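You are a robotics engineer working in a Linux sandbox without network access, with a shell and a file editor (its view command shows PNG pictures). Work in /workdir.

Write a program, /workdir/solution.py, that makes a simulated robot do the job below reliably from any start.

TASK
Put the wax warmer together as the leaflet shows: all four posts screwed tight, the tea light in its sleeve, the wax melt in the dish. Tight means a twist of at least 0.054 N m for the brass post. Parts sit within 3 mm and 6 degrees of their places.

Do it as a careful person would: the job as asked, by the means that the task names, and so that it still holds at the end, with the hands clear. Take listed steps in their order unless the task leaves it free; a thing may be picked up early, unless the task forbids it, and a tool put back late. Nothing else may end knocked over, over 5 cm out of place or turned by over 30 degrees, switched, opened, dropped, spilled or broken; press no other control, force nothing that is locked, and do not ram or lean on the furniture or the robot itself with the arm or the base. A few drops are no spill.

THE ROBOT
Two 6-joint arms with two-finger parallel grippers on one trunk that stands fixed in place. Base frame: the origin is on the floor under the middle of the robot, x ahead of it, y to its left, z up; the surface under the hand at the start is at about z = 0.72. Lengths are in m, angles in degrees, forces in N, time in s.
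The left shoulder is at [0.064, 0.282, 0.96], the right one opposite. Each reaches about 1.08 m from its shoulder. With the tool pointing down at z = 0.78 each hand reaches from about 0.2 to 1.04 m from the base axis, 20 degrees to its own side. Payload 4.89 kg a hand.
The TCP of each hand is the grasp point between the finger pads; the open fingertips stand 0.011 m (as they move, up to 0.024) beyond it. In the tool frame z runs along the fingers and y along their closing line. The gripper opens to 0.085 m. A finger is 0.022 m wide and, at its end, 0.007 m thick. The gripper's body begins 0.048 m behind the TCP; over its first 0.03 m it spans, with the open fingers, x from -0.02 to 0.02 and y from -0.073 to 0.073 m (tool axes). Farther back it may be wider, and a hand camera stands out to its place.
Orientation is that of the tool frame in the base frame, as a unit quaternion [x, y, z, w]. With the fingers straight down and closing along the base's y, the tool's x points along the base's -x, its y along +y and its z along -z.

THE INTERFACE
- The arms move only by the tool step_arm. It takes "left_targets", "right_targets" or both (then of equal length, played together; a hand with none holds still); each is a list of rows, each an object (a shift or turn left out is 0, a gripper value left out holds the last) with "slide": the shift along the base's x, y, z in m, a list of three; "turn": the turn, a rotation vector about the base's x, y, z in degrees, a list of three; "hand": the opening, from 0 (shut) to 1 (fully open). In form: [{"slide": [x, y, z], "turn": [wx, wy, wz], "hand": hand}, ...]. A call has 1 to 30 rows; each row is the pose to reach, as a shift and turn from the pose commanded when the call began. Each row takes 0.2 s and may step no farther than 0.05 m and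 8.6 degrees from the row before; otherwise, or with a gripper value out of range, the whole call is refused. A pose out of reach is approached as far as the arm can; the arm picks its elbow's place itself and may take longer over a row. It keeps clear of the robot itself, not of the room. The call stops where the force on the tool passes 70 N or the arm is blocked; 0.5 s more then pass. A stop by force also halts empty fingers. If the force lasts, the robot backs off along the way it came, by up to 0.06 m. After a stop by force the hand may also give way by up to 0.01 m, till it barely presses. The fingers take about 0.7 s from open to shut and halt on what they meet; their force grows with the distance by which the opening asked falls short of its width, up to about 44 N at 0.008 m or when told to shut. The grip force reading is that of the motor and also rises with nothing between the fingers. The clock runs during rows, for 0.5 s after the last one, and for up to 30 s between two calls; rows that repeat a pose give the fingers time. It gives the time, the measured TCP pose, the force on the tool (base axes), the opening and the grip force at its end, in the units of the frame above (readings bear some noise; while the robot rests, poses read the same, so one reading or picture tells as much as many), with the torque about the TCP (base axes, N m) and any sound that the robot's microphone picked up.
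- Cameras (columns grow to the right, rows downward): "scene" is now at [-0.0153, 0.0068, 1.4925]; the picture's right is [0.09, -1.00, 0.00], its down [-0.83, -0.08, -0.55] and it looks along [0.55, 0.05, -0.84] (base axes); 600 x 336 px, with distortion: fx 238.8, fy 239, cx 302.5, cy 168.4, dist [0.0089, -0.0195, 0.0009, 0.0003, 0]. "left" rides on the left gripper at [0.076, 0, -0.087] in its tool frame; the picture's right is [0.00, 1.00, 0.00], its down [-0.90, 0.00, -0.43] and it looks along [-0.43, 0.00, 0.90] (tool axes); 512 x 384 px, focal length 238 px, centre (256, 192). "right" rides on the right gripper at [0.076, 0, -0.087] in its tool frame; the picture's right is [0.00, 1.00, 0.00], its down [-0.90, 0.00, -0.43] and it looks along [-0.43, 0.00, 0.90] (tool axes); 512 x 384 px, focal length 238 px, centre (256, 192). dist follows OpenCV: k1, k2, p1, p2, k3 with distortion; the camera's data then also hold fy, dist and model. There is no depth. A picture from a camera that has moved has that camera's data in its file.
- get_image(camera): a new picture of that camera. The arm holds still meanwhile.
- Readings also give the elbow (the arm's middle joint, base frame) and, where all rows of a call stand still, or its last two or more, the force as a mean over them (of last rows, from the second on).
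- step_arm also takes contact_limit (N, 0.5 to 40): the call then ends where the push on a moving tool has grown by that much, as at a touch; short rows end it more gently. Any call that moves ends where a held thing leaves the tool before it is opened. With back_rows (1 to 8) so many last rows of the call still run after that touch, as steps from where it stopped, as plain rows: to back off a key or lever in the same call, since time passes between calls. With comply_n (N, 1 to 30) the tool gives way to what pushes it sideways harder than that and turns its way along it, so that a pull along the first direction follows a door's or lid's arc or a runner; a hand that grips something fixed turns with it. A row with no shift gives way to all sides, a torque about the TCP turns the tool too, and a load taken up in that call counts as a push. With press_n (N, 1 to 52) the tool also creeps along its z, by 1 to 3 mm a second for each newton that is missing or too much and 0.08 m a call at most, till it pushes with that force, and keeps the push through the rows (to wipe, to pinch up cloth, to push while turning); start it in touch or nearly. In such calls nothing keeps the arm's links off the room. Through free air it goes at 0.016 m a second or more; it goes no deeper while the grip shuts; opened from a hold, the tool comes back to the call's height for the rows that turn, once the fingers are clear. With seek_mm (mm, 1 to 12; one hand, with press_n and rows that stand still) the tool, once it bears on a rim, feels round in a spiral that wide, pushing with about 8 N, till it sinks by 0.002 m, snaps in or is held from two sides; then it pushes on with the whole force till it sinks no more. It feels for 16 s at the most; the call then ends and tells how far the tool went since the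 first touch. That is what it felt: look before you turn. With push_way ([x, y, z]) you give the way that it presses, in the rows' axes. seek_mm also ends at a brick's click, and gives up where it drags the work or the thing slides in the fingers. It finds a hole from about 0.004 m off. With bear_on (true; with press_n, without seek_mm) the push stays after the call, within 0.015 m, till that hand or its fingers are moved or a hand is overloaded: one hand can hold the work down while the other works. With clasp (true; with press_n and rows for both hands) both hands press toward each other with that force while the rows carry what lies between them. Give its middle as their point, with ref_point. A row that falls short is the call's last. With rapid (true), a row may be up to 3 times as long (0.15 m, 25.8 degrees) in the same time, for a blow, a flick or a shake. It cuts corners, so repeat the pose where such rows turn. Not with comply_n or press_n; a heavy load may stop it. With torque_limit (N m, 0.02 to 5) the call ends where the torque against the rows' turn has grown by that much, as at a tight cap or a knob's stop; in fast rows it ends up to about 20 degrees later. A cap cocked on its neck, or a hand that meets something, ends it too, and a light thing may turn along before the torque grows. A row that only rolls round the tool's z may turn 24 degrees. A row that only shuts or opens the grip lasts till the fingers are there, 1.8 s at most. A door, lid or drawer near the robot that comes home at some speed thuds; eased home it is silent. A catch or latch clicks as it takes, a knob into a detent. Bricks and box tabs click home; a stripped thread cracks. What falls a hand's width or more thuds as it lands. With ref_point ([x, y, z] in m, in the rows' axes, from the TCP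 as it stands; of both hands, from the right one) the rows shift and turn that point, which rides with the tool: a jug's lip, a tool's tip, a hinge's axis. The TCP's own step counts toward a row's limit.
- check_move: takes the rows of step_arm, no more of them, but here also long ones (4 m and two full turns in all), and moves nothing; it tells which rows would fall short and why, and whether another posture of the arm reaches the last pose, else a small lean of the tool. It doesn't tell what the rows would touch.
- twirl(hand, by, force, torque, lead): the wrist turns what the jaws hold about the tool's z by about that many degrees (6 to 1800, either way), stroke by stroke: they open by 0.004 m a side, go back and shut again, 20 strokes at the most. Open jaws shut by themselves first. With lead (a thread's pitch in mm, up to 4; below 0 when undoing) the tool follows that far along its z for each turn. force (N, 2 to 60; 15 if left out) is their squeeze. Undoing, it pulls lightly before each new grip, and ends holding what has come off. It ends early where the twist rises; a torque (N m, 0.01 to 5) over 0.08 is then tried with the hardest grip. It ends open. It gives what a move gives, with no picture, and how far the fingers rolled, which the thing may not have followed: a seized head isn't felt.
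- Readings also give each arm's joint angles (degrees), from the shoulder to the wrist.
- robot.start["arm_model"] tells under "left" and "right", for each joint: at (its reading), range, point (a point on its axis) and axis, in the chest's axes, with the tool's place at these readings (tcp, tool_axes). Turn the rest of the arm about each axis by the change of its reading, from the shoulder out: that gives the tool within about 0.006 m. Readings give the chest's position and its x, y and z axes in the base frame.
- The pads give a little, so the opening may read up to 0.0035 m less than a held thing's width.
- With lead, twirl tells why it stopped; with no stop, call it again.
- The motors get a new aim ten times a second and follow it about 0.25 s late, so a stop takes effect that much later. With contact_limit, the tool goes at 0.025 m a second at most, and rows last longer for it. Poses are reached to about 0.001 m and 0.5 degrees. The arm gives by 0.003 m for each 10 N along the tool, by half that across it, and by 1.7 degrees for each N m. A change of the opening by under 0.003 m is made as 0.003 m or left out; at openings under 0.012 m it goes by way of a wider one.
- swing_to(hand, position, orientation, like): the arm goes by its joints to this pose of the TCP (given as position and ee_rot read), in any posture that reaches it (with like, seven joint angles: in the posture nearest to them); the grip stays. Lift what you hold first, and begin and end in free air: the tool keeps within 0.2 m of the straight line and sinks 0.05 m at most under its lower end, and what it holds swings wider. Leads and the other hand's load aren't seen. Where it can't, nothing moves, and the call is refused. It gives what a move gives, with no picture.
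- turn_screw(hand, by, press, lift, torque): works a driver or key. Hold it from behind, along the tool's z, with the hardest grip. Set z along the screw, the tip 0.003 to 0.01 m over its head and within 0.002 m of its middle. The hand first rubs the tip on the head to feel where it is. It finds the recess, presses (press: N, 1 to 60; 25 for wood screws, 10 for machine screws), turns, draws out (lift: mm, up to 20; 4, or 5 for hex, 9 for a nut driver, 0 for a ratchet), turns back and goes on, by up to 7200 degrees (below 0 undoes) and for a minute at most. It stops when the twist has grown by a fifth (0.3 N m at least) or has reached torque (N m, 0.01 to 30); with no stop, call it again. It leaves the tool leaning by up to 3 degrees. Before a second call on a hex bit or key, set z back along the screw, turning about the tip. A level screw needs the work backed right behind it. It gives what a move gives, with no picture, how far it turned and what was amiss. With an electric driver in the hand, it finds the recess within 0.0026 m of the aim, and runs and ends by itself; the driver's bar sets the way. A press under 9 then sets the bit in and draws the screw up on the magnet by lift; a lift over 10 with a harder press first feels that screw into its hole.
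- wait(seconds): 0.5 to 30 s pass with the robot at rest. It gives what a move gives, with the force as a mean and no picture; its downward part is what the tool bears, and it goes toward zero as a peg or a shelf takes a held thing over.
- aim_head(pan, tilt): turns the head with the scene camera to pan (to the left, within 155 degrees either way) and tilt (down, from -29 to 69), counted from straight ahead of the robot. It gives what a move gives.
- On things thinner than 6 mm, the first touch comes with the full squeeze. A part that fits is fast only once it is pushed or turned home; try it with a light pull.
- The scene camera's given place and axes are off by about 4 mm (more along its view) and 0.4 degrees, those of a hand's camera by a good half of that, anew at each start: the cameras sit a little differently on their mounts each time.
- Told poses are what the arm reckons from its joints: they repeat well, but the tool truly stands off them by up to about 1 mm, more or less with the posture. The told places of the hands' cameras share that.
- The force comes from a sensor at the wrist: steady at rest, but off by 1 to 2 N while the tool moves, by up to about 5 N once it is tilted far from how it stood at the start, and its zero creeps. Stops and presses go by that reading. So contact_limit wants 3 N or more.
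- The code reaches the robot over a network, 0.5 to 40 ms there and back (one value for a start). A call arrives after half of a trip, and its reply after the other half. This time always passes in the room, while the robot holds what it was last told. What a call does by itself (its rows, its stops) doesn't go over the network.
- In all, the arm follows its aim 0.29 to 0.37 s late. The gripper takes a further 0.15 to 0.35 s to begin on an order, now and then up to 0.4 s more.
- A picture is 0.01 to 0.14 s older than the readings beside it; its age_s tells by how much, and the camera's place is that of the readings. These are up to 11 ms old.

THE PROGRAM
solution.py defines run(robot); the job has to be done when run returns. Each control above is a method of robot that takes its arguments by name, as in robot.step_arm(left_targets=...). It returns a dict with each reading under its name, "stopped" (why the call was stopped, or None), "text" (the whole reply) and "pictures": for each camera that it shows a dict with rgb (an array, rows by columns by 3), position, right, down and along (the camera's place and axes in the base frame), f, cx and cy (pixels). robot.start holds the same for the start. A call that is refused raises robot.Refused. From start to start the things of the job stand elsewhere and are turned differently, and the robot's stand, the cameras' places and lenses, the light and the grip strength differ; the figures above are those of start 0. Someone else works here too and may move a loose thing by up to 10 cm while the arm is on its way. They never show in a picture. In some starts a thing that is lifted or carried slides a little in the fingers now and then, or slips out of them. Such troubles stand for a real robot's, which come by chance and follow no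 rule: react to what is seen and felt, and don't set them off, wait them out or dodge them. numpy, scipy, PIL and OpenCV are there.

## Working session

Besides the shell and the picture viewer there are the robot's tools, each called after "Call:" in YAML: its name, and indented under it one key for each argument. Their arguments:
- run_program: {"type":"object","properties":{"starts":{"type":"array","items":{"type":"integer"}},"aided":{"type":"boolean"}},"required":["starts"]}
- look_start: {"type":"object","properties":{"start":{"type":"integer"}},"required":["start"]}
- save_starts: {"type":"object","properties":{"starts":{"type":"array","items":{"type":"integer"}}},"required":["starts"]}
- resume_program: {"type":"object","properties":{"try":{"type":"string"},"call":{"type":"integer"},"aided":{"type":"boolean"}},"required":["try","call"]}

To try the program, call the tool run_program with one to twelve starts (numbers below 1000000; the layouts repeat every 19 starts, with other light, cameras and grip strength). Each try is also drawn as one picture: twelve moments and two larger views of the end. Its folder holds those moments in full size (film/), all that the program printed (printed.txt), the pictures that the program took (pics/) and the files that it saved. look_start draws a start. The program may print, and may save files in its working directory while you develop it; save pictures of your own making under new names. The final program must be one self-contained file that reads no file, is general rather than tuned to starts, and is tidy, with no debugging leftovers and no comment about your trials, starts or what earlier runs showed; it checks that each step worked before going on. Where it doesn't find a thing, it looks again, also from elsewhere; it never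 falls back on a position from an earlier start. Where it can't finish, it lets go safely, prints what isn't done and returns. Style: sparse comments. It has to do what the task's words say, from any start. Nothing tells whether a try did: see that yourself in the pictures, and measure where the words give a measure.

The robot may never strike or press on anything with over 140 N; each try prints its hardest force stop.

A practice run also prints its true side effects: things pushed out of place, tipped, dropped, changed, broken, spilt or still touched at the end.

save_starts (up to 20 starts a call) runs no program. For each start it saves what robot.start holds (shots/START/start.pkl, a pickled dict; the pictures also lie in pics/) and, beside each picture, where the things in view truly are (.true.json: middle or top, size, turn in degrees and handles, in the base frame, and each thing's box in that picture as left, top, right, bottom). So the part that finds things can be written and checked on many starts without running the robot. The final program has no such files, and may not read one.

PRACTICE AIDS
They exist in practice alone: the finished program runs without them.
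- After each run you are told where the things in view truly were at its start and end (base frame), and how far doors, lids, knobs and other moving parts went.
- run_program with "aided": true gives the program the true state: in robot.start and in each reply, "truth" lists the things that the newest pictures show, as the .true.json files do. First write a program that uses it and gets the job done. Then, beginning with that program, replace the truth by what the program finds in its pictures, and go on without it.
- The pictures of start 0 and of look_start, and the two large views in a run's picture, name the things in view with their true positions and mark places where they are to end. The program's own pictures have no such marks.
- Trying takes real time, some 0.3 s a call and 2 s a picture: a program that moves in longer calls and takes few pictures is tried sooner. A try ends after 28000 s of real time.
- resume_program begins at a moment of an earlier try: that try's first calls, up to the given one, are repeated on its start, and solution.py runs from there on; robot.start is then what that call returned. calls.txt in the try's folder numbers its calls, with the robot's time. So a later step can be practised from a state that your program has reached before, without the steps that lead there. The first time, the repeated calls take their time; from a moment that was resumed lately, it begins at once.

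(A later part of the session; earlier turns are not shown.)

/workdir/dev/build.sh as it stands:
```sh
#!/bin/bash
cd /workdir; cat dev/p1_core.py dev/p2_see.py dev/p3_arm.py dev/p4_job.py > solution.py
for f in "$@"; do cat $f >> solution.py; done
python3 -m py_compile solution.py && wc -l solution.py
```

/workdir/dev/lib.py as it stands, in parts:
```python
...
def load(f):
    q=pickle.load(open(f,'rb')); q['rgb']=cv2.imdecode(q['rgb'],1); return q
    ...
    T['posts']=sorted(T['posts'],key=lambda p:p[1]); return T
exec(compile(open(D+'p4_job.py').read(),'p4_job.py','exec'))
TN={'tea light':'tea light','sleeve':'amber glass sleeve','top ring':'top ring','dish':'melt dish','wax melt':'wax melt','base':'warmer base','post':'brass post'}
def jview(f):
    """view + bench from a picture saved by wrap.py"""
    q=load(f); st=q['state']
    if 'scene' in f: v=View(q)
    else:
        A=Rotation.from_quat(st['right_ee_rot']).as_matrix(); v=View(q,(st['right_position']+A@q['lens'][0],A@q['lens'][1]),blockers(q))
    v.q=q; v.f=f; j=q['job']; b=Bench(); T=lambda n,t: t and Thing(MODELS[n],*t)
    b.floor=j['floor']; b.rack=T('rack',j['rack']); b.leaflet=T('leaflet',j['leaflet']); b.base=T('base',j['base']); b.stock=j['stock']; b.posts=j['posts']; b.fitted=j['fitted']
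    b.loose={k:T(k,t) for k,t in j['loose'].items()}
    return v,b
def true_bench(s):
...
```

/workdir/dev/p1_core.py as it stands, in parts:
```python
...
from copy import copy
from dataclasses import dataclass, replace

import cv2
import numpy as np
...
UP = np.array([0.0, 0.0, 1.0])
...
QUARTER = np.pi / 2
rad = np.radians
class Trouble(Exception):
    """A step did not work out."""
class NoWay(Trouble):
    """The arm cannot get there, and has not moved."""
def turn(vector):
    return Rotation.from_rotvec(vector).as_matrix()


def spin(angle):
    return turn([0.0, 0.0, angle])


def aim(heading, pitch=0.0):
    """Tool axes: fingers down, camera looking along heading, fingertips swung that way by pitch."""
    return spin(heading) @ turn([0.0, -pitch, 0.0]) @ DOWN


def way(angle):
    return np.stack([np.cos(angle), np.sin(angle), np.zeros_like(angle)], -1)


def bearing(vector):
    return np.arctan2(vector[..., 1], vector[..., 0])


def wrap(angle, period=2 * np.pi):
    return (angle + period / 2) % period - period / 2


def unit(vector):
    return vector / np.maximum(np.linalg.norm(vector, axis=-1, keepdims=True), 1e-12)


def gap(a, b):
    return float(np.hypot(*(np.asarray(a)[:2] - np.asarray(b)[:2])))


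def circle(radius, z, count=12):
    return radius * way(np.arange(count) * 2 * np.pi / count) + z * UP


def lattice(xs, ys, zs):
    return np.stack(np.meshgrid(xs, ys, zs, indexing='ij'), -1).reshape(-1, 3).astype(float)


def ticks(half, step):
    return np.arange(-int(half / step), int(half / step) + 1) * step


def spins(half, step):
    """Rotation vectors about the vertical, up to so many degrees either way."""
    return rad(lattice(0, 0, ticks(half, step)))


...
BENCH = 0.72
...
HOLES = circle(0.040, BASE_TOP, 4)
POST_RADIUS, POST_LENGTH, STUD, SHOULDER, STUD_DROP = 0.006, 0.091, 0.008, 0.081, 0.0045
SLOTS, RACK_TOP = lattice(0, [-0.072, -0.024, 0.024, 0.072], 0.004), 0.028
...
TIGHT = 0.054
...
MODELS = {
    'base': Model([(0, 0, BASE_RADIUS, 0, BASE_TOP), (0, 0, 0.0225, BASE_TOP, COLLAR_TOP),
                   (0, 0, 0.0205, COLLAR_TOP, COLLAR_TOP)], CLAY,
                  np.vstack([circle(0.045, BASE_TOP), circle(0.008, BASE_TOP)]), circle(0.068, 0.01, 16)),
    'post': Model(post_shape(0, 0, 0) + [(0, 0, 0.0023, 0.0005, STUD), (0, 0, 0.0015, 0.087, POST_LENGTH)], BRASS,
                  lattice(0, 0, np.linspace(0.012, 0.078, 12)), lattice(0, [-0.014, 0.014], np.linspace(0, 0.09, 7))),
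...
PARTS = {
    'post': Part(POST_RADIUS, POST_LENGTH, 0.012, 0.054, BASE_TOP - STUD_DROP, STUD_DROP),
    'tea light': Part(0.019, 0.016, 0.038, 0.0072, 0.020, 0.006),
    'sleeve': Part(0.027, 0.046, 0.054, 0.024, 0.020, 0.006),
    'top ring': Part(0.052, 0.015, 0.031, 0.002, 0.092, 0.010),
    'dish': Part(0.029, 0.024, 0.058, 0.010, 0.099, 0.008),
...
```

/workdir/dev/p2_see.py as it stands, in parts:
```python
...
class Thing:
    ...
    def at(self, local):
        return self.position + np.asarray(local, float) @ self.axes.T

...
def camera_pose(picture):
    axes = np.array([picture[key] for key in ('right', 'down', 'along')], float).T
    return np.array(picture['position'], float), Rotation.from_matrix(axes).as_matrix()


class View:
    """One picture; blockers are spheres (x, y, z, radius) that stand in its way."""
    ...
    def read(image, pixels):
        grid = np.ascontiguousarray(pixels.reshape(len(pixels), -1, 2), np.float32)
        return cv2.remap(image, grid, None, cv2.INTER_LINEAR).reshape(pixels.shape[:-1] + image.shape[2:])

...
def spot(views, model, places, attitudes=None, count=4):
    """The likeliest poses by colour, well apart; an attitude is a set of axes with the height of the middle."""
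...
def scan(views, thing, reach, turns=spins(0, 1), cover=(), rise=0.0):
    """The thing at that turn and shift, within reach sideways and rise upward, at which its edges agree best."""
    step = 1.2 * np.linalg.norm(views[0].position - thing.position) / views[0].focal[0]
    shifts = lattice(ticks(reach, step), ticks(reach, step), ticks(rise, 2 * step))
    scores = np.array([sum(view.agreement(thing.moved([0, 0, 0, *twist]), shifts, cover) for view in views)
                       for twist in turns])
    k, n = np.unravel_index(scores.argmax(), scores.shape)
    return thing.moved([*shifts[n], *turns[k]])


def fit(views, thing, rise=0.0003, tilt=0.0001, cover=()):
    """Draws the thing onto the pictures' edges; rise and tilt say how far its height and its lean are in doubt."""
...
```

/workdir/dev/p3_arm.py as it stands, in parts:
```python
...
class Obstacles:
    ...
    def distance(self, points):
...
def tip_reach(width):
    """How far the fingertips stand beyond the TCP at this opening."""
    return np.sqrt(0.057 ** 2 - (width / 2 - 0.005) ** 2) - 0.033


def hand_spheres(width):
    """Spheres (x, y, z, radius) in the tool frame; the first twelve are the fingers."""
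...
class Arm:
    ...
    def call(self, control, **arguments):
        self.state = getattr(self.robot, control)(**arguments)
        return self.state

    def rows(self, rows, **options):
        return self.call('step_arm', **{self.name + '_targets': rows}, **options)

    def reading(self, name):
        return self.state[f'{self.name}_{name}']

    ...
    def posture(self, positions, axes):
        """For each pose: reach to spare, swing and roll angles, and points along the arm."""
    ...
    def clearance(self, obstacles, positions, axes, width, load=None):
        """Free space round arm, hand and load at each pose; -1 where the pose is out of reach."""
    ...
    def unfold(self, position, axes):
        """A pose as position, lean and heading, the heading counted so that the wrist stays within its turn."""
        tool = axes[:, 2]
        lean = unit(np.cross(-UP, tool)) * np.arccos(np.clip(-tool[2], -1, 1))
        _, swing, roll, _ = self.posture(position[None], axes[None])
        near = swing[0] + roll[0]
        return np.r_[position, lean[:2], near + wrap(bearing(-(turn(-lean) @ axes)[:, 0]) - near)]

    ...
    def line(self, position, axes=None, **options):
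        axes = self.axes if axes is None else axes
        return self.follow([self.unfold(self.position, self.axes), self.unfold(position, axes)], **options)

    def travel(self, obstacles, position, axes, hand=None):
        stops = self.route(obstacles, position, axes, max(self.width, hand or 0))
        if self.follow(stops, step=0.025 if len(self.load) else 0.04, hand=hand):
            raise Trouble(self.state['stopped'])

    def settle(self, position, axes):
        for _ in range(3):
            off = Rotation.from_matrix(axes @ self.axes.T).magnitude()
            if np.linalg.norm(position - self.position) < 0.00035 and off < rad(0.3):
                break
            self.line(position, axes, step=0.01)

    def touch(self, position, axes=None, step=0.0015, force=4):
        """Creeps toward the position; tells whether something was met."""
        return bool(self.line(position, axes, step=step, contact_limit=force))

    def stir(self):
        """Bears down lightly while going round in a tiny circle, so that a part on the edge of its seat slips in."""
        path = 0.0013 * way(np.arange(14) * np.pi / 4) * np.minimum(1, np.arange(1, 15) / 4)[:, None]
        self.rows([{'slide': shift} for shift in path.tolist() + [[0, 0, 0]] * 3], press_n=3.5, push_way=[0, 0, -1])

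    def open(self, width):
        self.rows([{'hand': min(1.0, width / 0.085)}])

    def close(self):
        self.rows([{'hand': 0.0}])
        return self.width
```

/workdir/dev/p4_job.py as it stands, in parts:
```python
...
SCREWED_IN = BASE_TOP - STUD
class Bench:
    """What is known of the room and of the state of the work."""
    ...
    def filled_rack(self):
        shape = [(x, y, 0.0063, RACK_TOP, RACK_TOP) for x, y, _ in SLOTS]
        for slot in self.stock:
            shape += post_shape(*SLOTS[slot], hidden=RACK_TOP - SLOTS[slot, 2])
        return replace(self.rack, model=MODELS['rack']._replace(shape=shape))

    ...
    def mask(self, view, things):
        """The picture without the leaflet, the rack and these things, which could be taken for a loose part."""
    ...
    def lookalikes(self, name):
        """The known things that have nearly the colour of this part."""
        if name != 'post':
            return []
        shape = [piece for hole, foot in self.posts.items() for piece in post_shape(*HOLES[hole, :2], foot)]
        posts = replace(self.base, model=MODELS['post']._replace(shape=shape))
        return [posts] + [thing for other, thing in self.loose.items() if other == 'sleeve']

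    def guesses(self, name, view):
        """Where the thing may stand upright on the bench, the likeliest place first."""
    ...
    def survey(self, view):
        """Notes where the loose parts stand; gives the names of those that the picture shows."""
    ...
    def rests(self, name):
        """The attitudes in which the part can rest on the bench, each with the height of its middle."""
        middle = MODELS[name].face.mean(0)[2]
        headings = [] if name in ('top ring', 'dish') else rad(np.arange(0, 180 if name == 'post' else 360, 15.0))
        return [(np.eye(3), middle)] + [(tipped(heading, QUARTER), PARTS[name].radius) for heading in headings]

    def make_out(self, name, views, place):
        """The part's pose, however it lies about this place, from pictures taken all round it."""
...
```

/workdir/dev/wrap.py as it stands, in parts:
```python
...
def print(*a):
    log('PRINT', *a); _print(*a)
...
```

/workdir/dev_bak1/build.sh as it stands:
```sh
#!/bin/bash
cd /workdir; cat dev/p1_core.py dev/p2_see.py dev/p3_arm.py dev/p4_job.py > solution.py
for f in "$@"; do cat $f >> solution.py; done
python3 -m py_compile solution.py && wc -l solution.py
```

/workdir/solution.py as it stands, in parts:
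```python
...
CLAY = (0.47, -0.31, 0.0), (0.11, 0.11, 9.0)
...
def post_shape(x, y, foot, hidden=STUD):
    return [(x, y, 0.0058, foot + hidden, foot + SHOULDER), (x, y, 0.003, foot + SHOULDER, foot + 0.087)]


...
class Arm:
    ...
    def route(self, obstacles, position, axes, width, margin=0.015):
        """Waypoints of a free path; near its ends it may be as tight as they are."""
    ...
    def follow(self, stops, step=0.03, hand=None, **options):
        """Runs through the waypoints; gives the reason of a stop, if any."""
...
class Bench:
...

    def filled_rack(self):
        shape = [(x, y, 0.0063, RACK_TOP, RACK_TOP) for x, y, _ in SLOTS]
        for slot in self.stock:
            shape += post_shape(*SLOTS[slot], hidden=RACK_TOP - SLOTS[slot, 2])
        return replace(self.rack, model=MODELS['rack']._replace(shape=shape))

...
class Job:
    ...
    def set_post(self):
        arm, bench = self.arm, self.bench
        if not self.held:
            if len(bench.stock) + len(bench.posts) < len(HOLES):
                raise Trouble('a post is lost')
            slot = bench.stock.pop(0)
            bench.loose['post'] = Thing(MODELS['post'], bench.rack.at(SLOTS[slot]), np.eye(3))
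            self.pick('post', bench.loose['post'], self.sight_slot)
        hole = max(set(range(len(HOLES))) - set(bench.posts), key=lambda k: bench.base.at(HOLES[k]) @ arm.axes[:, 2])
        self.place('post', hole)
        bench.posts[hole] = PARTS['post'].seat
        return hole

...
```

View /tmp/a.png

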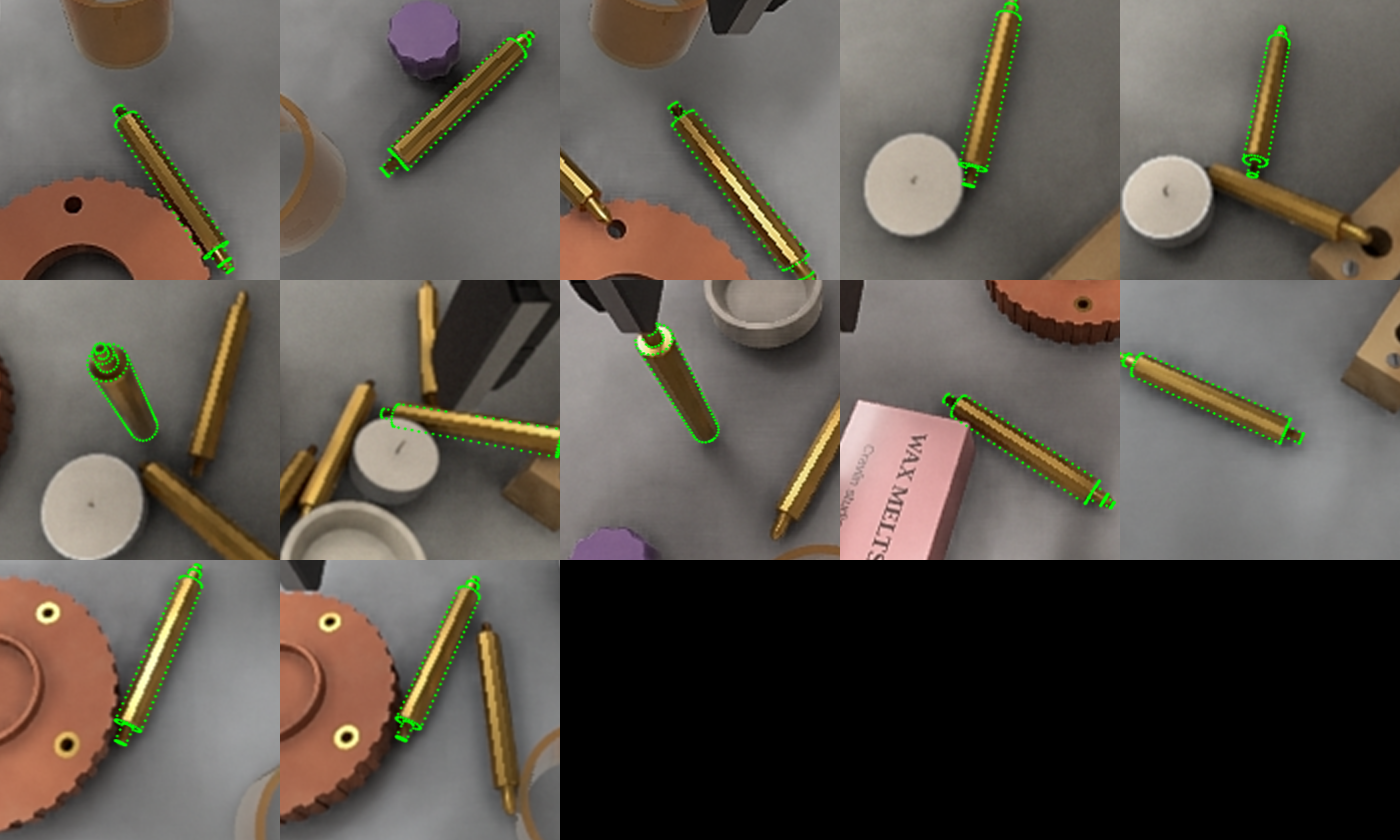

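```bash
cd /workdir; sed -i 's/    step = 1.2 \* np.linalg.norm(views\[0\].position - thing.position) \/ views\[0\].focal\[0\]/    step = max(0.0008, 1.2 * np.linalg.norm(views[0].position - thing.position) \/ views[0].focal[0])/' dev/p2_see.py
mv dev/p4_job.py dev/p4_bench.py
cat > dev/p5_job.py <<'E'


# ---------------------------------------------------------------- the job

SEEN, SURE = 0.45, 0.6  # shares of a thing's edges that a picture bears out
HOVER = 0.055
TRIES = 8


class Job:
    def __init__(self, robot):
        self.robot, self.arm, self.bench = robot, Arm(robot, 'right'), Bench()
        self.lens = np.array([0.076, 0.0, -0.087]), self.arm.axes.T @ camera_pose(robot.start['pictures']['right'])[1]
        self.holding = self.held = None  # the held part's name, and its pose in the tool frame

    # -- looking

    def look(self):
        arm = self.arm
        picture = self.robot.get_image(camera='right')['pictures']['right']
        spheres = hand_spheres(arm.width)
        spheres = spheres[spheres[:, 2] > -0.09]
        blockers = np.c_[arm.position + spheres[:, :3] @ arm.axes.T, 1.3 * spheres[:, 3]]
        return View(picture, (arm.position + arm.axes @ self.lens[0], arm.axes @ self.lens[1]), blockers)

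    def tour(self, poses):
        """A picture from each of these poses that the arm can get to."""
        for position, axes in poses:
            try:
                self.arm.travel(self.bench.obstacles(), position, axes, hand=None if self.held else 0.085)
            except NoWay:
                continue
            yield self.look()

    def overviews(self):
        stations = (-0.13, -0.22, 0), (-0.1, -0.08, 30), (-0.08, -0.42, -10), (-0.2, -0.25, 0), (-0.05, -0.2, 70)
        return self.tour((self.bench.rack.at([x, y, 0.3]), aim(rad(heading))) for x, y, heading in stations)

    def close_views(self, place, height):
        """Pictures of a place from three sides."""
        outward, obstacles, poses = bearing(place - self.arm.root), self.bench.obstacles(), []
        for roll in (110, 0, -110):
            options = [(np.r_[place[:2], self.bench.floor + height + rise] - back * way(heading), aim(heading, rad(pitch)))
                       for heading in outward + rad(roll) * np.array([1, 0.7, 0.45])
                       for rise, back, pitch in ((0, 0.015, 0), (0, 0.04, 15), (0.03, 0.08, 25))]
            poses += [pose for pose in options if self.arm.clearance(obstacles, *pose, 0.085) > 0.02][:1]
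        return list(self.tour(poses))

    def find_rack(self):
        """Finds the rack and the leaflet behind it."""
        bench, first = self.bench, View(self.robot.start['pictures']['scene'])
        places = lattice(np.arange(0.45, 0.95, 0.005), np.arange(-0.1, 0.5, 0.005), BENCH)
        for view in self.tour((np.array([0.49, y, 1.06]), aim(0, rad(pitch))) for y, pitch in ((0.02, 25), (0.06, 10), (-0.05, 35))):
            for guess in spot([first, view], MODELS['rack'], places, count=3):
                bench.rack = guess
                bench.rack = fit([view], scan([view], bench.filled_rack(), 0.025))
                if bench.rack.support > 0.35:
                    sheet = MODELS['leaflet']
                    behind = bench.rack.position + lattice(np.arange(0.02, 0.12, 0.003), np.arange(-0.32, -0.06, 0.003), 0)
                    turns = [(spin(angle), sheet.face.mean(0)[2]) for angle in rad(ticks(8, 1))]
                    for bench.leaflet in spot([first, view], sheet, behind + sheet.face.mean(0) * [1, 1, 0], turns, 1):
                        return
            bench.rack = None
        raise Trouble('the rack or the leaflet is not to be seen')

    def calibrate(self):
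        """Finds the base, and from four views of it the camera's true seat on the hand and the bench's height."""
        bench, arm = self.bench, self.arm
        for view in self.overviews():
            bench.base = None
            bench.survey(view)
            for guess in bench.guesses('base', bench.mask(view, []))[:1]:
                bench.base, sightings = guess, []
                for roll, pitch, height in ((0, -25, 0.09), (-100, 0, 0.08), (0, 30, 0.07), (100, 0, 0.08)) * 3:
                    heading = bearing(bench.base.position - arm.root) + rad(roll)
                    arm.travel(bench.obstacles(), bench.base.position + height * UP, aim(heading, rad(pitch)))
                    view = self.look()
                    found = fit([view], scan([view], bench.warmer(), 0.015, spins(45, 3)), rise=0.005)
                    if found.support < SEEN:
                        break
                    bench.base = replace(found, position=np.r_[found.position[:2], bench.floor])
                    sightings = sightings[-3:] + [(view, found)]
                    if len(sightings) == 4:
                        mount, base, misfit = calibrate(sightings)
                        if misfit < 3:
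                            self.lens = self.lens[0] + self.lens[1] @ mount[:3], self.lens[1] @ turn(mount[3:])
                            bench.base, bench.floor = base, base.position[2]
                            bench.rack.position[2] = bench.floor
                            return
        raise Trouble('the base is not to be seen')

    @staticmethod
    def sight(view, thing, cover=(), turning=False):
        """The thing as a close picture shows it at or about its last place; None if it is not there."""
        found = fit([view], scan([view], thing, 0.015, spins(6 * turning, 2), cover), cover=cover)
        if found.support < SURE:
            places = thing.middle + lattice(ticks(0.13, 0.004), ticks(0.13, 0.004), 0)
            for guess in [found] * turning + spot([view], thing.model, places, [(thing.axes, 0.0)], 2):
                other = fit([view], scan([view], guess, 0.012, spins(180 * turning, 4), cover), cover=cover)
                if other.support > max(found.support, SEEN) + 0.05:
                    found = other
        return found if found.support > SEEN else None

    def sight_warmer(self):
        """Brings the base's place up to date; tells whether it was still where the arm took it to be."""
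        bench, before = self.bench, self.bench.base
        others = self.tour((before.position + [x, y, 0.2], aim(bearing(before.position - self.arm.root)))
                           for x, y in ((0, 0), (0.05, 0.05), (-0.03, 0.1), (-0.03, -0.1), (-0.1, 0)))
        for moved, view in enumerate(chain([self.look()], others)):
            found = self.sight(view, bench.warmer(), [self.carried()] if self.held else [], turning=True)
            if found:
                bench.base = found
                return not moved and gap(found.position, before.position) < 0.01 and abs(wrap(found.yaw - before.yaw)) < 0.2
        raise Trouble('the base is not to be seen')

    def inspect(self, name, place):
        """The part's pose, however it lies about this place; None if it is not there."""
        bench, part = self.bench, PARTS[name]
        for _ in range(2):
            near_warmer = gap(place, bench.base.position) < 0.12
            views = self.close_views(place, 0.13 + near_warmer * (0.02 + 0.3 * part.seat))
            found = bench.make_out(name, views, place) if len(views) > 1 else None
            if not found or found.support < 0.3:
                return None
            if near_warmer:
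                warmer = fit(views, scan(views, bench.warmer(), 0.008, spins(6, 2), [found]), cover=[found])
                if warmer.support > 0.3:
                    bench.base = warmer
                else:
                    self.sight_warmer()
            place, off = found.middle, gap(found.middle, place)
            if off < 0.045:
                break
        return found if found.support > 0.36 else None

    def locate(self, name):
        """Finds the part: standing on the bench or, if it has been handled, wherever it has ended up."""
        bench, hints, tried = self.bench, [], []
        if name in bench.astray:
            bench.loose.pop(name, None)
        for view in self.overviews():
            if name in bench.survey(view):
                return bench.loose[name]
            masked = bench.mask(view, bench.lookalikes(name))
            hints += spot([masked], MODELS[name], bench.places(0.005), bench.rests(name), 2)
            if name in bench.astray and not tried:
                tried.append(bench.astray[name])
                if found := self.inspect(name, tried[0]):
                    return found
        for hint in sorted(hints, key=lambda hint: -hint.support):
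            if len(tried) < 4 and all(gap(hint.middle, place) > 0.04 for place in tried):
                tried.append(hint.middle)
                if found := self.inspect(name, hint.middle):
                    return found
        raise Trouble(f'the {name} is not to be seen')

    # -- handling

    def carried(self):
        """The held thing, in the base frame."""
        arm = self.arm
        return Thing(self.held.model, arm.position + arm.axes @ self.held.position, arm.axes @ self.held.axes)

    def has_hold(self):
        return self.arm.width > PARTS[self.holding].grip - 0.005

    def check_hold(self):
        if not self.has_hold():
            raise Trouble(f'the {self.holding} has left the fingers')

    def best(self, obstacles, positions, axes, costs, width, heights):
        """Which of the poses is cheapest, given room at these heights over it; also that room."""
        arm, positions, axes = self.arm, np.array(positions), np.array(axes)
        room = np.min([arm.clearance(obstacles, positions + height * UP, axes, width, load=np.zeros((0, 4)))
                       for height in heights], axis=0)
        merit = 30 * np.minimum(room, 0.04) + 70 * np.minimum(room, 0.025) + 200 * np.minimum(room, 0.006)
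        choice = int(np.argmax(merit - costs - 0.1 * np.abs(arm.posture(positions, axes)[2])))
        if room[choice] < -0.03:
            raise NoWay('there is no room for the hand')
        return choice, room[choice]

    def plan_grasp(self, name, thing):
        part, ring = PARTS[name], name == 'top ring'
        heights, pitches = [part.tips], [0] if ring else [0, 15, 25, 35, 40, 45, 50, -15, -25, -35, -45]
        if name == 'post':
            pitches = range(30, 70, 5) if thing.upright else [-75, -68, -60, -50, -40, 30, 40, 50, 60]
            heights += [] if thing.upright else [0.008, 0.028, 0.041, 0.067]
        options, costs = [], []
        for height, pitch in product(heights, pitches):
            axes = aim(QUARTER / 2, rad(pitch))
            position = (height + 0.008) * UP + (0.008 - tip_reach(part.grip)) * axes[:, 2] + 0.0364 * ring * axes[:, 1]
            for angle in np.arange(0, 360, 90 if ring else 5):
                turned = replace(thing, axes=thing.axes @ spin(rad(angle)))
                frame = turned.axes @ axes
                if frame[2, 2] < -0.3 and (ring or abs(frame[2, 1]) < 0.1):
                    lowest = (turned.at(position) + tip_reach(part.grip) * frame[:, 2])[2] - 0.011 * abs(frame[2, 0])
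                    lift = max(0.0, self.bench.floor + 0.0012 - lowest)
                    options.append(Grasp(turned, position + lift * turned.axes[2], axes, 0.0, 0.0))
                    costs.append(0.04 * abs(pitch) + 2 * (pitch != 0) - 1.2 * (name == 'post' and pitch < 0) + 100 * lift
                                 + 30 * abs(height - part.tips) + 10 * abs(frame[2, 1]) + 0.1 * (3 - np.trace(frame.T @ self.arm.axes)))
        if not options:
            raise NoWay(f'the {name} lies so that it cannot be gripped')
        poses = [each.thing.at(each.position) for each in options], [each.thing.axes @ each.axes for each in options]
        for spare in (0.016 if ring or name == 'post' else 0.022, 0.009):
            choice, room = self.best(self.bench.obstacles(name), *poses, np.array(costs), part.grip + spare, (0, 0.025, HOVER))
            if room > 0.01:
                break
        return options[choice]._replace(width=part.grip + spare, room=room)

    def sight_again(self, name, thing):
        """The part as it is seen from just over it, or None."""
        bench, view = self.bench, self.look()
        slots = [slot for slot in bench.stock if gap(bench.rack.at(SLOTS[slot]), thing.position) < 0.01]
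        if name in bench.astray and not slots:
            return thing if fit([view], thing, 0.001, 0.01, [bench.warmer()]).support > 0.25 else None
        if not slots:
            return self.sight(view, thing, [bench.warmer()], turning=name == 'top ring')
        rack = fit([view], scan([view], bench.filled_rack(), 0.012))
        if rack.support > SEEN:
            bench.rack = rack
            return replace(thing, position=rack.at(SLOTS[slots[0]]))
        return None

    def pick(self, name, thing):
        arm, bench, part = self.arm, self.bench, PARTS[name]
        for _ in range(4):
            bench.loose[name] = thing
            planned, position, axes, width, _ = self.plan_grasp(name, thing)
            arm.travel(bench.obstacles(), planned.at(position) + HOVER * UP, planned.axes @ axes, hand=width)
            thing = self.sight_again(name, planned)
            if thing is None:
                bench.letdowns.append(planned.position)
                raise Trouble(f'the {name} is not where it seemed to be')
            if gap(planned.position, thing.position) < 0.008 and np.trace(planned.axes.T @ thing.axes) > 2.98:
                break
        else:
            raise Trouble(f'the {name} does not stay in one place')
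        bench.loose[name], bench.astray[name] = thing, thing.middle
        goal, frame = thing.at(position), thing.axes @ axes
        arm.line(goal + 0.04 * UP, frame)
        arm.settle(goal + 0.04 * UP, frame)
        if arm.touch(goal, frame, step=0.005, force=6):
            raise Trouble(f'the fingers met something on their way round the {name}')
        arm.settle(goal, frame)
        if abs(arm.close() - part.grip) > 0.004:
            raise Trouble(f'the fingers did not close on the {name}')
        foot = (thing.position - arm.position) @ arm.axes
        self.holding = name
        self.held = Thing(thing.model, np.r_[foot[0], -position @ axes[:, 1], foot[2]], arm.axes.T @ thing.axes)
        rings = [circle(max(0.0, part.radius - 0.007), z, 12 if part.radius > 0.01 else 1)
                 for z in np.linspace(0.007, part.height - 0.007, 1 + int(part.height / 0.014))]
        arm.load = np.pad(self.held.at(np.vstack(rings)), ((0, 0), (0, 1)), constant_values=0.008)
        del bench.loose[name]
        arm.line(arm.position + 0.045 * UP, frame, step=0.012)
        self.check_hold()

    def pose_for(self, position, axes):
        """The tool's pose that puts the held thing there."""
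        frame = axes @ self.held.axes.T
        return position - frame @ self.held.position, frame

    def release(self, rise):
        arm, name = self.arm, self.holding
        self.bench.astray[name] = self.carried().middle
        self.holding, self.held, arm.load = None, None, arm.load[:0]
        arm.open(PARTS[name].grip + (0.018 if name == 'post' else 0.008))
        arm.line(arm.position + rise * UP, step=0.015)

    def set_down(self):
        """Stands the held thing on a free, handy spot of the bench."""
        arm, bench, name = self.arm, self.bench, self.holding
        obstacles, now = bench.obstacles(), self.carried()
        places = bench.places(0.025, inset=0.08)
        places = places[places[:, 0] < bench.rack.position[0] - 0.04]
        room = obstacles.distance(places + 0.005 * UP)
        options = list(product(places[room >= min(0.09, np.quantile(room, 0.9))], rad(ticks(170, 20))))
        poses = [self.pose_for(place, spin(angle)) for place, angle in options]
        costs = [5 * gap(place, now.position) + 2 * gap(place, arm.root) + 0.2 * (3 - np.trace(frame.T @ arm.axes))
                 for (place, _), (_, frame) in zip(options, poses)]
        choice, _ = self.best(obstacles, *zip(*poses), np.array(costs), PARTS[name].grip + 0.01, (0.003, HOVER))
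        position, axes = poses[choice]
        arm.travel(obstacles, position + 0.03 * UP, axes)
        self.check_hold()
        arm.touch(position - 0.006 * UP, axes, step=0.002)
        bench.loose[name] = self.carried()
        self.release(HOVER)

    def feel_in(self, position, axes):
        """Lowers the held thing into its seat, which lies lower than the rim round it."""
        arm, name = self.arm, self.holding
        rim, ahead = PARTS[name].rim, bearing(axes[:, 1]) + QUARTER
        level, start = rim, 0.018
        for far, angle in ((0, 0), (2.5, 0), (2.5, 180), (0, 0), (2.5, 60), (2.5, 240), (2.5, 120), (2.5, 300), (5, 0), (5, 180)):
            aimed = position + 0.001 * far * way(ahead + rad(angle))
            arm.settle(aimed + start * UP, axes)
            met = arm.touch(aimed - 0.005 * UP, axes)
            self.check_hold()
            if not met:
                raise Trouble(f'the {name} met nothing')
            if name == 'wax melt':
                return
            level = max(level, arm.position[2] - position[2])
            if arm.position[2] - position[2] > level - 0.7 * rim:
                arm.stir()
            height = arm.position[2] - position[2]
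            if height < level - rim / 2:
                return
            start = height + rim + 0.003
            arm.line(np.r_[arm.position[:2], position[2] + start], axes, step=0.006)
        raise Trouble(f'the {name} does not go in')

    def place(self, holes=(None,)):
        """Puts the held thing in its seat; a post goes into the handiest of the holes, which is given back."""
        arm, bench, name = self.arm, self.bench, self.holding
        part = PARTS[name]
        above = 0.03 if name == 'post' else max(0.103 - part.seat, 0.008) + 0.025
        options = list(product(holes, rad(np.arange(0, 360, 10.0 if name == 'post' else 90.0))))

        def pose(hole, angle):
            seat = bench.seat(name, hole)
            return self.pose_for(seat.position, seat.axes @ spin(angle))

        for _ in range(4):
            poses = [pose(*option) for option in options]
            costs = [0.2 * (3 - np.trace(frame.T @ arm.axes)) - 10 * bench.seat(name, hole).position[0]
                     for (hole, _), (_, frame) in zip(options, poses)]
            choice, room = self.best(bench.obstacles('base'), *zip(*poses), np.array(costs), part.grip + 0.01, (0, above))
            if room < -0.015:
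                raise NoWay(f'there is no room to put the {name} in')
            position, axes = poses[choice]
            arm.travel(bench.obstacles(), position + above * UP - 0.8 * part.radius * unit(axes[:, 0] * [1, 1, 0]), axes)
            self.check_hold()
            if self.sight_warmer():
                break
        else:
            raise Trouble('the base does not stay in one place')
        position, axes = pose(*options[choice])
        arm.line(position + above * UP, axes, step=0.015)
        arm.settle(position + above * UP, axes)
        arm.touch(position + (0.018 + part.rim) * UP, axes, step=0.005, force=5)
        self.check_hold()
        self.feel_in(position, axes)
        self.release(0.045 if name == 'post' else above + 0.02)
        return options[choice][0]

    def make_room(self, name, thing):
        """Moves the nearest loose part away if it keeps the fingers from the thing; tells whether it did."""
        bench = self.bench
        if name not in bench.astray or self.plan_grasp(name, thing).room > 0:
            return False
        gaps = {other: gap(each.position, thing.middle) - PARTS[other].radius
                for other, each in bench.loose.items() if other != name}
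        if min(gaps.values(), default=1) > PARTS[name].radius + 0.025:
            return False
        bench.loose[name] = thing
        nearest = min(gaps, key=gaps.get)
        self.pick(nearest, bench.loose[nearest])
        self.set_down()
        del bench.astray[nearest]
        return True

    # -- the posts

    def set_post(self):
        """Stands a post in a free hole: one that has gone astray, else the next from the rack."""
        bench = self.bench
        holes = [hole for hole in range(len(HOLES)) if hole not in bench.posts]
        if len(bench.stock) == len(holes):
            bench.astray.pop('post', None)
            try:
                self.pick('post', Thing(MODELS['post'], bench.rack.at(SLOTS[bench.stock[0]]), np.eye(3)))
            finally:
                bench.stock = bench.stock['post' in bench.astray:]
        else:
            post = self.locate('post')
            for hole in holes:
                if post.upright and gap(post.position, bench.seat('post', hole).position) < 0.002:
                    bench.posts[hole] = PARTS['post'].seat
                    return
            if self.make_room('post', post):
                return
            self.pick('post', post)
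        if -self.held.position @ self.held.axes[:, 2] < 0.035:
            self.set_down()
        else:
            bench.posts[self.place(holes)] = PARTS['post'].seat

    def tighten(self, hole):
        arm, bench = self.arm, self.bench
        rolls = rad(np.arange(162, -163, -9.0))
        height = (SHOULDER - 0.024 + tip_reach(0.012)) * UP
        for _ in range(4):
            grasp = bench.seat('post', hole).position + height
            headings = arm.posture(grasp[None], aim(0)[None])[1][0] + rolls
            foot = bench.posts.pop(hole)
            room = arm.clearance(bench.obstacles(), [grasp] * len(rolls), [aim(heading) for heading in headings], 0.022)
            bench.posts[hole] = foot
            free = max(np.split(np.arange(len(rolls)), np.flatnonzero(room < 0.006)), key=len)
            free = free[room[free] >= 0.006]
            if len(free) < 10:
                raise NoWay('there is no room to turn the post')
            first, last = headings[free[0]], headings[free[-1]]
            arm.travel(bench.obstacles(), grasp + 0.04 * UP, aim(first), hand=0.03)
            if self.sight_warmer():
                break
        else:
            raise Trouble('the base does not stay in one place')
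        grasp = bench.seat('post', hole).position + height
        bench.astray['post'] = grasp
        del bench.posts[hole]
        arm.settle(grasp + 0.04 * UP, aim(first))
        if arm.touch(grasp, aim(first), step=0.005, force=6):
            raise Trouble('the fingers met something on their way round the post')
        arm.settle(grasp, aim(first))
        twist = self.screw(first, last)
        print(f'Post {len(bench.posts) + 1} is tight: {twist:.3f} N m.')
        bench.posts[hole] = SCREWED_IN
        del bench.astray['post']
        arm.open(0.03)
        arm.line(arm.position + 0.05 * UP)

    def screw(self, first, last):
        """Turns the post between the fingers in, in strokes from the first heading to the last; gives the final twist."""
        arm, turned = self.arm, 0.0
        zero = np.mean([arm.call('wait', seconds=0.5)['right_moment'][2] for _ in range(6)])

        def heading():
            return np.degrees(arm.unfold(arm.position, arm.axes)[5])

        def grip(need):
            if heading() - np.degrees(last) < need:
                arm.open(0.022)
                back = np.degrees(first) - heading()
                arm.rows([{'turn': [0, 0, angle]} for angle in [*np.linspace(0, back, int(back / 23) + 2)[1:], back]])
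            if arm.width > 0.016 and abs(arm.close() - PARTS['post'].grip) > 0.004:
                raise Trouble('the fingers did not close on the post')

        for _ in range(30):
            grip(50)
            before, (step, limit) = heading(), (23, 0.07) if turned < 1150 else (11, 0.05)
            angles = np.arange(step, before - np.degrees(last) + 3, step)
            stopped = arm.rows([{'turn': [0, 0, -angle]} for angle in angles], torque_limit=limit, press_n=5)['stopped']
            turned += before - heading()
            if stopped or turned > 1600:
                grip(40)
                twists = []
                while len(twists) < 3 or len(twists) < 12 and 0.025 < np.mean(twists[-3:]) < 1.6 * TIGHT:
                    arm.rows([{'turn': [0, 0, -3]}] * 2, press_n=8, bear_on=True)
                    twists.append(arm.reading('moment')[2] - zero)
                if np.mean(twists[-3:]) >= 1.6 * TIGHT:
                    return np.mean(twists[-3:])
                if len(twists) == 12 and np.mean(twists[4:]) > 1.15 * TIGHT:
                    return np.mean(twists[4:])
            if turned > 2300:
                break
        raise Trouble('the post does not come tight')

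    def mount_post(self):
        """Takes one post a step further; tells whether it is tight."""
        for hole, foot in self.bench.posts.items():
            if foot != SCREWED_IN:
                self.tighten(hole)
                return True
        self.set_post()
        return False

    # -- the other parts

    def fit_part(self, name):
        """Takes the part a step further; tells whether it is seen to sit in its place."""
        bench, thing = self.bench, self.locate(name)
        off = thing.position - bench.seat(name).position
        if np.hypot(*off[:2]) < 0.0025 and abs(off[2]) < 0.0025 and thing.axes[2, 2] > np.cos(rad(5)):
            print(f'The {name} is in its place, {1000 * np.linalg.norm(off):.1f} mm off.')
            bench.fitted.append(name)
            del bench.astray[name]
            return True
        if not self.make_room(name, thing):
            self.pick(name, thing)
            if self.held.axes[2, 2] > -0.99:
                self.set_down()
            else:
                self.place()
        return False

    # -- troubles

    def regroup(self):
        """Gets the hand empty and clear."""
        arm, clear = self.arm, self.bench.floor + 0.14
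        if not self.held:
            arm.open(arm.width + 0.012)
        elif not self.has_hold():
            self.release(0.0)
        arm.line(np.r_[arm.position[:2], max(arm.position[2], clear)], step=0.015)
        if self.held:
            self.set_down()

    def persist(self, step, *arguments):
        """Repeats a step until it tells that it is done, getting clear after each trouble."""
        troubled = False
        for _ in range(TRIES):
            try:
                if troubled:
                    self.regroup()
                troubled = False
                if step(*arguments):
                    return
            except Trouble as trouble:
                print(f'Trouble: {trouble}.')
                troubled = True
        raise Trouble('too many tries')

    def assemble(self):
        left = Arm(self.robot, 'left')
        left.line(np.r_[left.position[:2], 1.13], step=0.04)
        left.line(np.array([0.22, 0.22, 1.13]), aim(0), step=0.04)
        self.find_rack()
        self.calibrate()
        for _ in HOLES:
            self.persist(self.mount_post)
        for name in list(PARTS)[1:]:
            self.persist(self.fit_part, name)

    def withdraw(self):
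        arm = self.arm
        try:
            if self.held:
                self.regroup()
        except Trouble:
            if self.held:
                arm.touch(np.r_[arm.position[:2], self.bench.floor], step=0.004)
                self.release(HOVER)
        arm.open(arm.width + 0.012)
        arm.line(np.r_[arm.position[:2], max(arm.position[2], self.bench.floor + 0.24)])


def run(robot):
    job = Job(robot)
    try:
        job.assemble()
        print('The wax warmer is assembled.')
    except (Trouble, robot.Refused) as trouble:
        posts = len(HOLES) - list(job.bench.posts.values()).count(SCREWED_IN)
        missing = [f'{posts} of the posts'] * (posts > 0) + [name for name in list(PARTS)[1:] if name not in job.bench.fitted]
        print(f'Gave up ({trouble}). Not done: {", ".join(missing)}.')
    job.withdraw()
E
python3 - <<'E'
p='/workdir/dev/p1_core.py'; s=open(p).read()
s=s.replace("from dataclasses import dataclass, replace\n","from dataclasses import dataclass, replace\nfrom itertools import chain, product\n")
s+='''
# thing: the part, turned to suit; position and axes: the tool's in that part's frame; width: the opening to go in with.
Grasp = namedtuple('Grasp', 'thing position axes width room')
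'''
open(p,'w').write(s)
p='/workdir/dev/lib.py'; s=open(p).read()
s=s.replace("exec(compile(open(D+'p4_job.py').read(),'p4_job.py','exec'))","for f in ('p4_bench.py','p5_job.py'): exec(compile(open(D+f).read(),f,'exec'))")
s=s.replace("    b.loose={k:T(k,t) for k,t in j['loose'].items()}\n","    b.loose={k:T(k,t) for k,t in j['loose'].items()}; b.astray=j.get('astray',{})\n")
open(p,'w').write(s)
p='/workdir/dev/build.sh'; s=open(p).read()
open(p,'w').write(s.replace('dev/p4_job.py','dev/p4_bench.py dev/p5_job.py'))
E
python3 --version
```

```text
Python 3.13.15
```

```bash
cd /workdir; python3 - <<'E'
p='dev/p5_job.py'; s=open(p).read()
def rep(a,b):
    global s
    assert s.count(a)==1,(s.count(a),a); s=s.replace(a,b)
rep('''        slots = [slot for slot in bench.stock if gap(bench.rack.at(SLOTS[slot]), thing.position) < 0.01]
        if name in bench.astray and not slots:
            return thing if fit([view], thing, 0.001, 0.01, [bench.warmer()]).support > 0.25 else None
        if not slots:
            return self.sight(view, thing, [bench.warmer()], turning=name == 'top ring')
        rack = fit([view], scan([view], bench.filled_rack(), 0.012))
        if rack.support > SEEN:
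            bench.rack = rack
            return replace(thing, position=rack.at(SLOTS[slots[0]]))
        return None
''','''        if name in bench.astray:
            return thing if fit([view], thing, 0.001, 0.01, [bench.warmer()]).support > 0.25 else None
        if name != 'post':
            return self.sight(view, thing, [bench.warmer()], turning=name == 'top ring')
        slot = int(np.argmin(np.linalg.norm(bench.rack.at(SLOTS) - thing.position, axis=1)))
        rack = fit([view], scan([view], bench.filled_rack(slot), 0.012))
        if rack.support < SEEN:
            return None
        bench.rack = rack
        return replace(thing, position=rack.at(SLOTS[slot]))
''')
rep('''            bench.astray.pop('post', None)
            try:
                self.pick('post', Thing(MODELS['post'], bench.rack.at(SLOTS[bench.stock[0]]), np.eye(3)))
            finally:
                bench.stock = bench.stock['post' in bench.astray:]
''','''            slot = bench.stock.pop(0)
            try:
                self.pick('post', Thing(MODELS['post'], bench.rack.at(SLOTS[slot]), np.eye(3)))
            finally:
                if 'post' not in bench.astray:
                    bench.stock.append(slot)
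''')
rep("        if len(bench.stock) == len(holes):\n","        if 'post' not in bench.astray:\n")
rep("if post.upright and gap(post.position, bench.seat('post', hole).position) < 0.002:","if post.upright and np.linalg.norm(post.position - bench.seat('post', hole).position + 0.002 * UP) < 0.004:")
rep("TRIES = 8","TRIES = 10")
rep('''        arm, clear = self.arm, self.bench.floor + 0.14
''','''        arm, clear = self.arm, self.bench.floor + 0.14
        arm.call('wait', seconds=1)
''')
open(p,'w').write(s)
p='dev/p4_bench.py'; s=open(p).read()
rep('''    def filled_rack(self):''','''    def filled_rack(self, *more):''')
rep("        for slot in self.stock:\n            shape += post_shape(*SLOTS","        for slot in (*self.stock, *more):\n            shape += post_shape(*SLOTS")
open(p,'w').write(s)
E
cat > dev/wrap.py <<'E'


# ---- dev wrapper
import pickle, traceback, sys, time
_N = {'tea light': 'tea light', 'sleeve': 'amber glass sleeve', 'top ring': 'top ring', 'dish': 'melt dish', 'wax melt': 'wax melt', 'base': 'warmer base', 'post': 'brass post'}
np.set_printoptions(precision=1, suppress=True, linewidth=220)
class _D: n = 0; truth = []; job = None; last = {}; r = None
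def log(*a):
    t = _D.job.arm.state['t'] if _D.job else 0
    with open('log.txt', 'a') as f: f.write('%6.1f ' % t + ' '.join(str(x) for x in a) + '\n')
_print = print
def print(*a):
    log('PRINT', *a, 'call', _D.r.calls)
    if not a[0].startswith(('Post', 'The ')) or 'assembled' in a[0]: _print(*a)
class _R:
    def __init__(s, r): s.r = r; s.start = r.start; s.Refused = r.Refused; s.calls = 0; _D.r = s
    def __getattr__(s, k):
        def f(**a):
            r = getattr(s.r, k)(**a); s.calls += 1
            for l in r.get('text', '').split('\n'):
                if 'sound' in l or 'heard' in l or 'microphone' in l: log('SOUND', l)
            if k == 'get_image':
                cam = a['camera']; q = dict(r['pictures'][cam]); q['truth'] = _D.truth = r.get('truth', []); j = _D.job
                q['state'] = {x: v for x, v in j.arm.state.items() if x not in ('pictures', 'arm_model', 'truth')}
                q['rgb'] = cv2.imencode('.png', q['rgb'])[1]; q['lens'] = j.lens; q['job'] = _dump(j)
                tag = '_'.join([fr.name for fr in traceback.extract_stack() if fr.name in vars(Job) and fr.name not in ('look', 'persist', 'tour', 'assemble')][-2:])
                pickle.dump(q, open('%03d_%s.pkl' % (_D.n, tag), 'wb')); log('pic', _D.n, tag, 'call', s.calls); _D.n += 1
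                for t in _D.truth:
                    if t['name'] in _N.values() and t['name'] != 'brass post' or 'leaflet' in t['name']:
                        o = _D.last.get(t['name'])
                        if o and gap(o['centre'], t['centre']) > 0.006: log('   truth moved', t['name'], o['centre'], t['centre'], o.get('yaw'), t.get('yaw'), 'tilt', t.get('tilt'))
                        _D.last[t['name']] = t
            elif r.get('stopped') and ('contact_limit' not in a and 'torque_limit' not in a or 'left the tool' in r['stopped']): log('STOP', r['stopped'], 'call', s.calls)
            return r
        return f
def _dump(j):
    T = lambda t: t and (t.position, t.axes, t.support)
    b = j.bench
    return dict(floor=b.floor, rack=T(b.rack), leaflet=T(b.leaflet), base=T(b.base), stock=list(b.stock), posts=dict(b.posts), loose={k: T(v) for k, v in b.loose.items()}, fitted=list(b.fitted), held=T(j.held), holding=j.holding, astray=dict(b.astray), load=j.arm.load)
def _err(t, name=None):
    if not isinstance(t, Thing): return t
    name = name or next((k for k, m in MODELS.items() if m.shape is t.model.shape), 'base' if t.model.colour is CLAY else 'rack')
    c = [x for x in _D.truth if x['name'] == _N.get(name)]
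    s = '%s s%.2f %s tilt %.1f' % (name, t.support, np.round(t.position * 1000, 1), np.degrees(np.arccos(min(1, t.axes[2, 2]))))
    if c:
        m = t.at([0, 0, PARTS[name].height / 2 if name in PARTS else 0.013])
        x = min(c, key=lambda x: gap(x['centre'], m))
        s += ' err %s true tilt %s' % ((m - x['centre']) * 1000, x.get('tilt', 0))
        if name in ('base', 'top ring'): s += ' yaw %.0f' % np.degrees(wrap(t.yaw - rad(x['yaw'] + 45), QUARTER))
    return s
def _trace(cls, name, after):
    f = getattr(cls, name); static = isinstance(vars(cls)[name], staticmethod)
    def w(*a, **k):
        t0 = time.process_time(); r = f(*a, **k); dt = time.process_time() - t0
        log(name, after(a[0], a[1:], r), 'cpu %.0f' % dt if dt > 5 else ''); return r
    setattr(cls, name, staticmethod(w) if static else w)
_trace(Job, 'find_rack', lambda s, a, r: (s.bench.rack.position * 1000, round(s.bench.rack.support, 2), s.bench.leaflet.position * 1000, round(np.degrees(s.bench.leaflet.yaw)), round(s.bench.leaflet.support, 2)))
_trace(Job, 'calibrate', lambda s, a, r: ((s.lens[0] - [0.076, 0, -0.087]) * 1000, round(s.bench.floor, 4)))
_trace(Bench, 'survey', lambda s, a, r: '; '.join(k + ' %.2f' % v.support + _err(v).partition('err')[2].partition('true')[0] for k, v in s.loose.items()))
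_trace(Bench, 'make_out', lambda s, a, r: '%d views %s' % (len(a[1]), _err(r)))
_trace(Job, 'sight', lambda s, a, r: _err(r)); _trace(Job, 'sight_again', lambda s, a, r: _err(r))
_trace(Job, 'best', lambda s, a, r: 'room %.3f tool %s heading %.0f' % (r[1], np.round(np.array(a[2][r[0]])[:, 2] * 10), np.degrees(bearing(-np.array(a[2][r[0]])[:, 0]))))
_trace(Job, 'plan_grasp', lambda s, a, r: '%s at %s pitch %.0f w %.3f room %.3f' % (a[0], r.position * 1000, np.degrees(np.arctan2(r.axes[:, 2] @ way(np.array(QUARTER / 2)), -r.axes[2, 2])), r.width, r.room))
_trace(Arm, 'touch', lambda s, a, r: (r, (s.position - a[0]) * 1000, s.reading('ft_force'), s.width))
_trace(Arm, 'close', lambda s, a, r: (r, s.reading('finger_force')))
_trace(Job, 'pick', lambda s, a, r: a[0]); _trace(Job, 'place', lambda s, a, r: r); _trace(Job, 'set_down', lambda s, a, r: a); _trace(Job, 'make_room', lambda s, a, r: r)
_stir = Arm.stir
def _stir2(s):
    p = s.position; _stir(s); log('stir', (s.position - p) * 1000, s.reading('ft_force'))
Arm.stir = _stir2
_rows = Arm.rows
def _rows2(s, rows, **k):
    r = _rows(s, rows, **k)
    if 'press_n' in k and 'turn' in rows[-1]: log('   turn', len(rows), rows[-1]['turn'][2], bool(r['stopped']), 'h %.0f' % np.degrees(s.unfold(s.position, s.axes)[5]), 'M', s.reading('moment')[2], 'z %.4f' % s.position[2], s.reading('ft_force'))
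    return r
Arm.rows = _rows2
_init = Job.__init__
def _init2(s, robot): _init(s, robot); _D.job = s
Job.__init__ = _init2
_run = run
def run(robot):
    try: _run(_R(robot))
    except Exception: log(traceback.format_exc()); _print(traceback.format_exc()[-200:])
E
cat > dev/drop.py <<'E'

# ---- dev: forced drops
_DROP = {'post': 1.0}; _LAST = 1
_place = Job.place
def _place2(s, *a):
    arm, bench, name = s.arm, s.bench, s.holding
    key = (name, len(bench.posts))
    if not hasattr(s, 'dropped'): s.dropped = set(); s.rng = np.random.default_rng(int(abs(s.lens[0][0]) * 1e7))
    if key not in s.dropped:
        s.dropped.add(key)
        if s.rng.uniform() < _DROP.get(name, 0):
            share = s.rng.uniform(0, 1) ** 1.5
            now = s.carried().position
            above = 0.03 if name == 'post' else max(0.103 - PARTS[name].seat, 0.008) + 0.025
            goal = arm.position + bench.seat(name, 0).position + above * UP - now
            try:
                stops = arm.route(bench.obstacles(), goal, arm.axes, arm.width)
                k = share * (len(stops) - 1); i = int(k)
                arm.follow(stops[:i + 1] + [stops[i] + (k - i) * (stops[i + 1] - stops[i])])
            except NoWay: share = 0
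            log('FORCED DROP', name, 'share %.2f' % share, s.carried().position * 1000)
            arm.open(PARTS[name].grip + 0.01); arm.rows([{'slide': [0, 0, 0.03]}] * 3); arm.close(); s.check_hold()
    return _place(s, *a)
Job.place = _place2
_persist = Job.persist
def _persist2(s, *a):
    _persist(s, *a)
    if _LAST and len(s.bench.posts) >= _LAST: raise Trouble('dev end')
Job.persist = _persist2
E
dev/build.sh dev/wrap.py dev/drop.py; python3 -m pyflakes solution.py 2>&1 | head
```

```text
1448 solution.py
python3.13: No module named pyflakes
```

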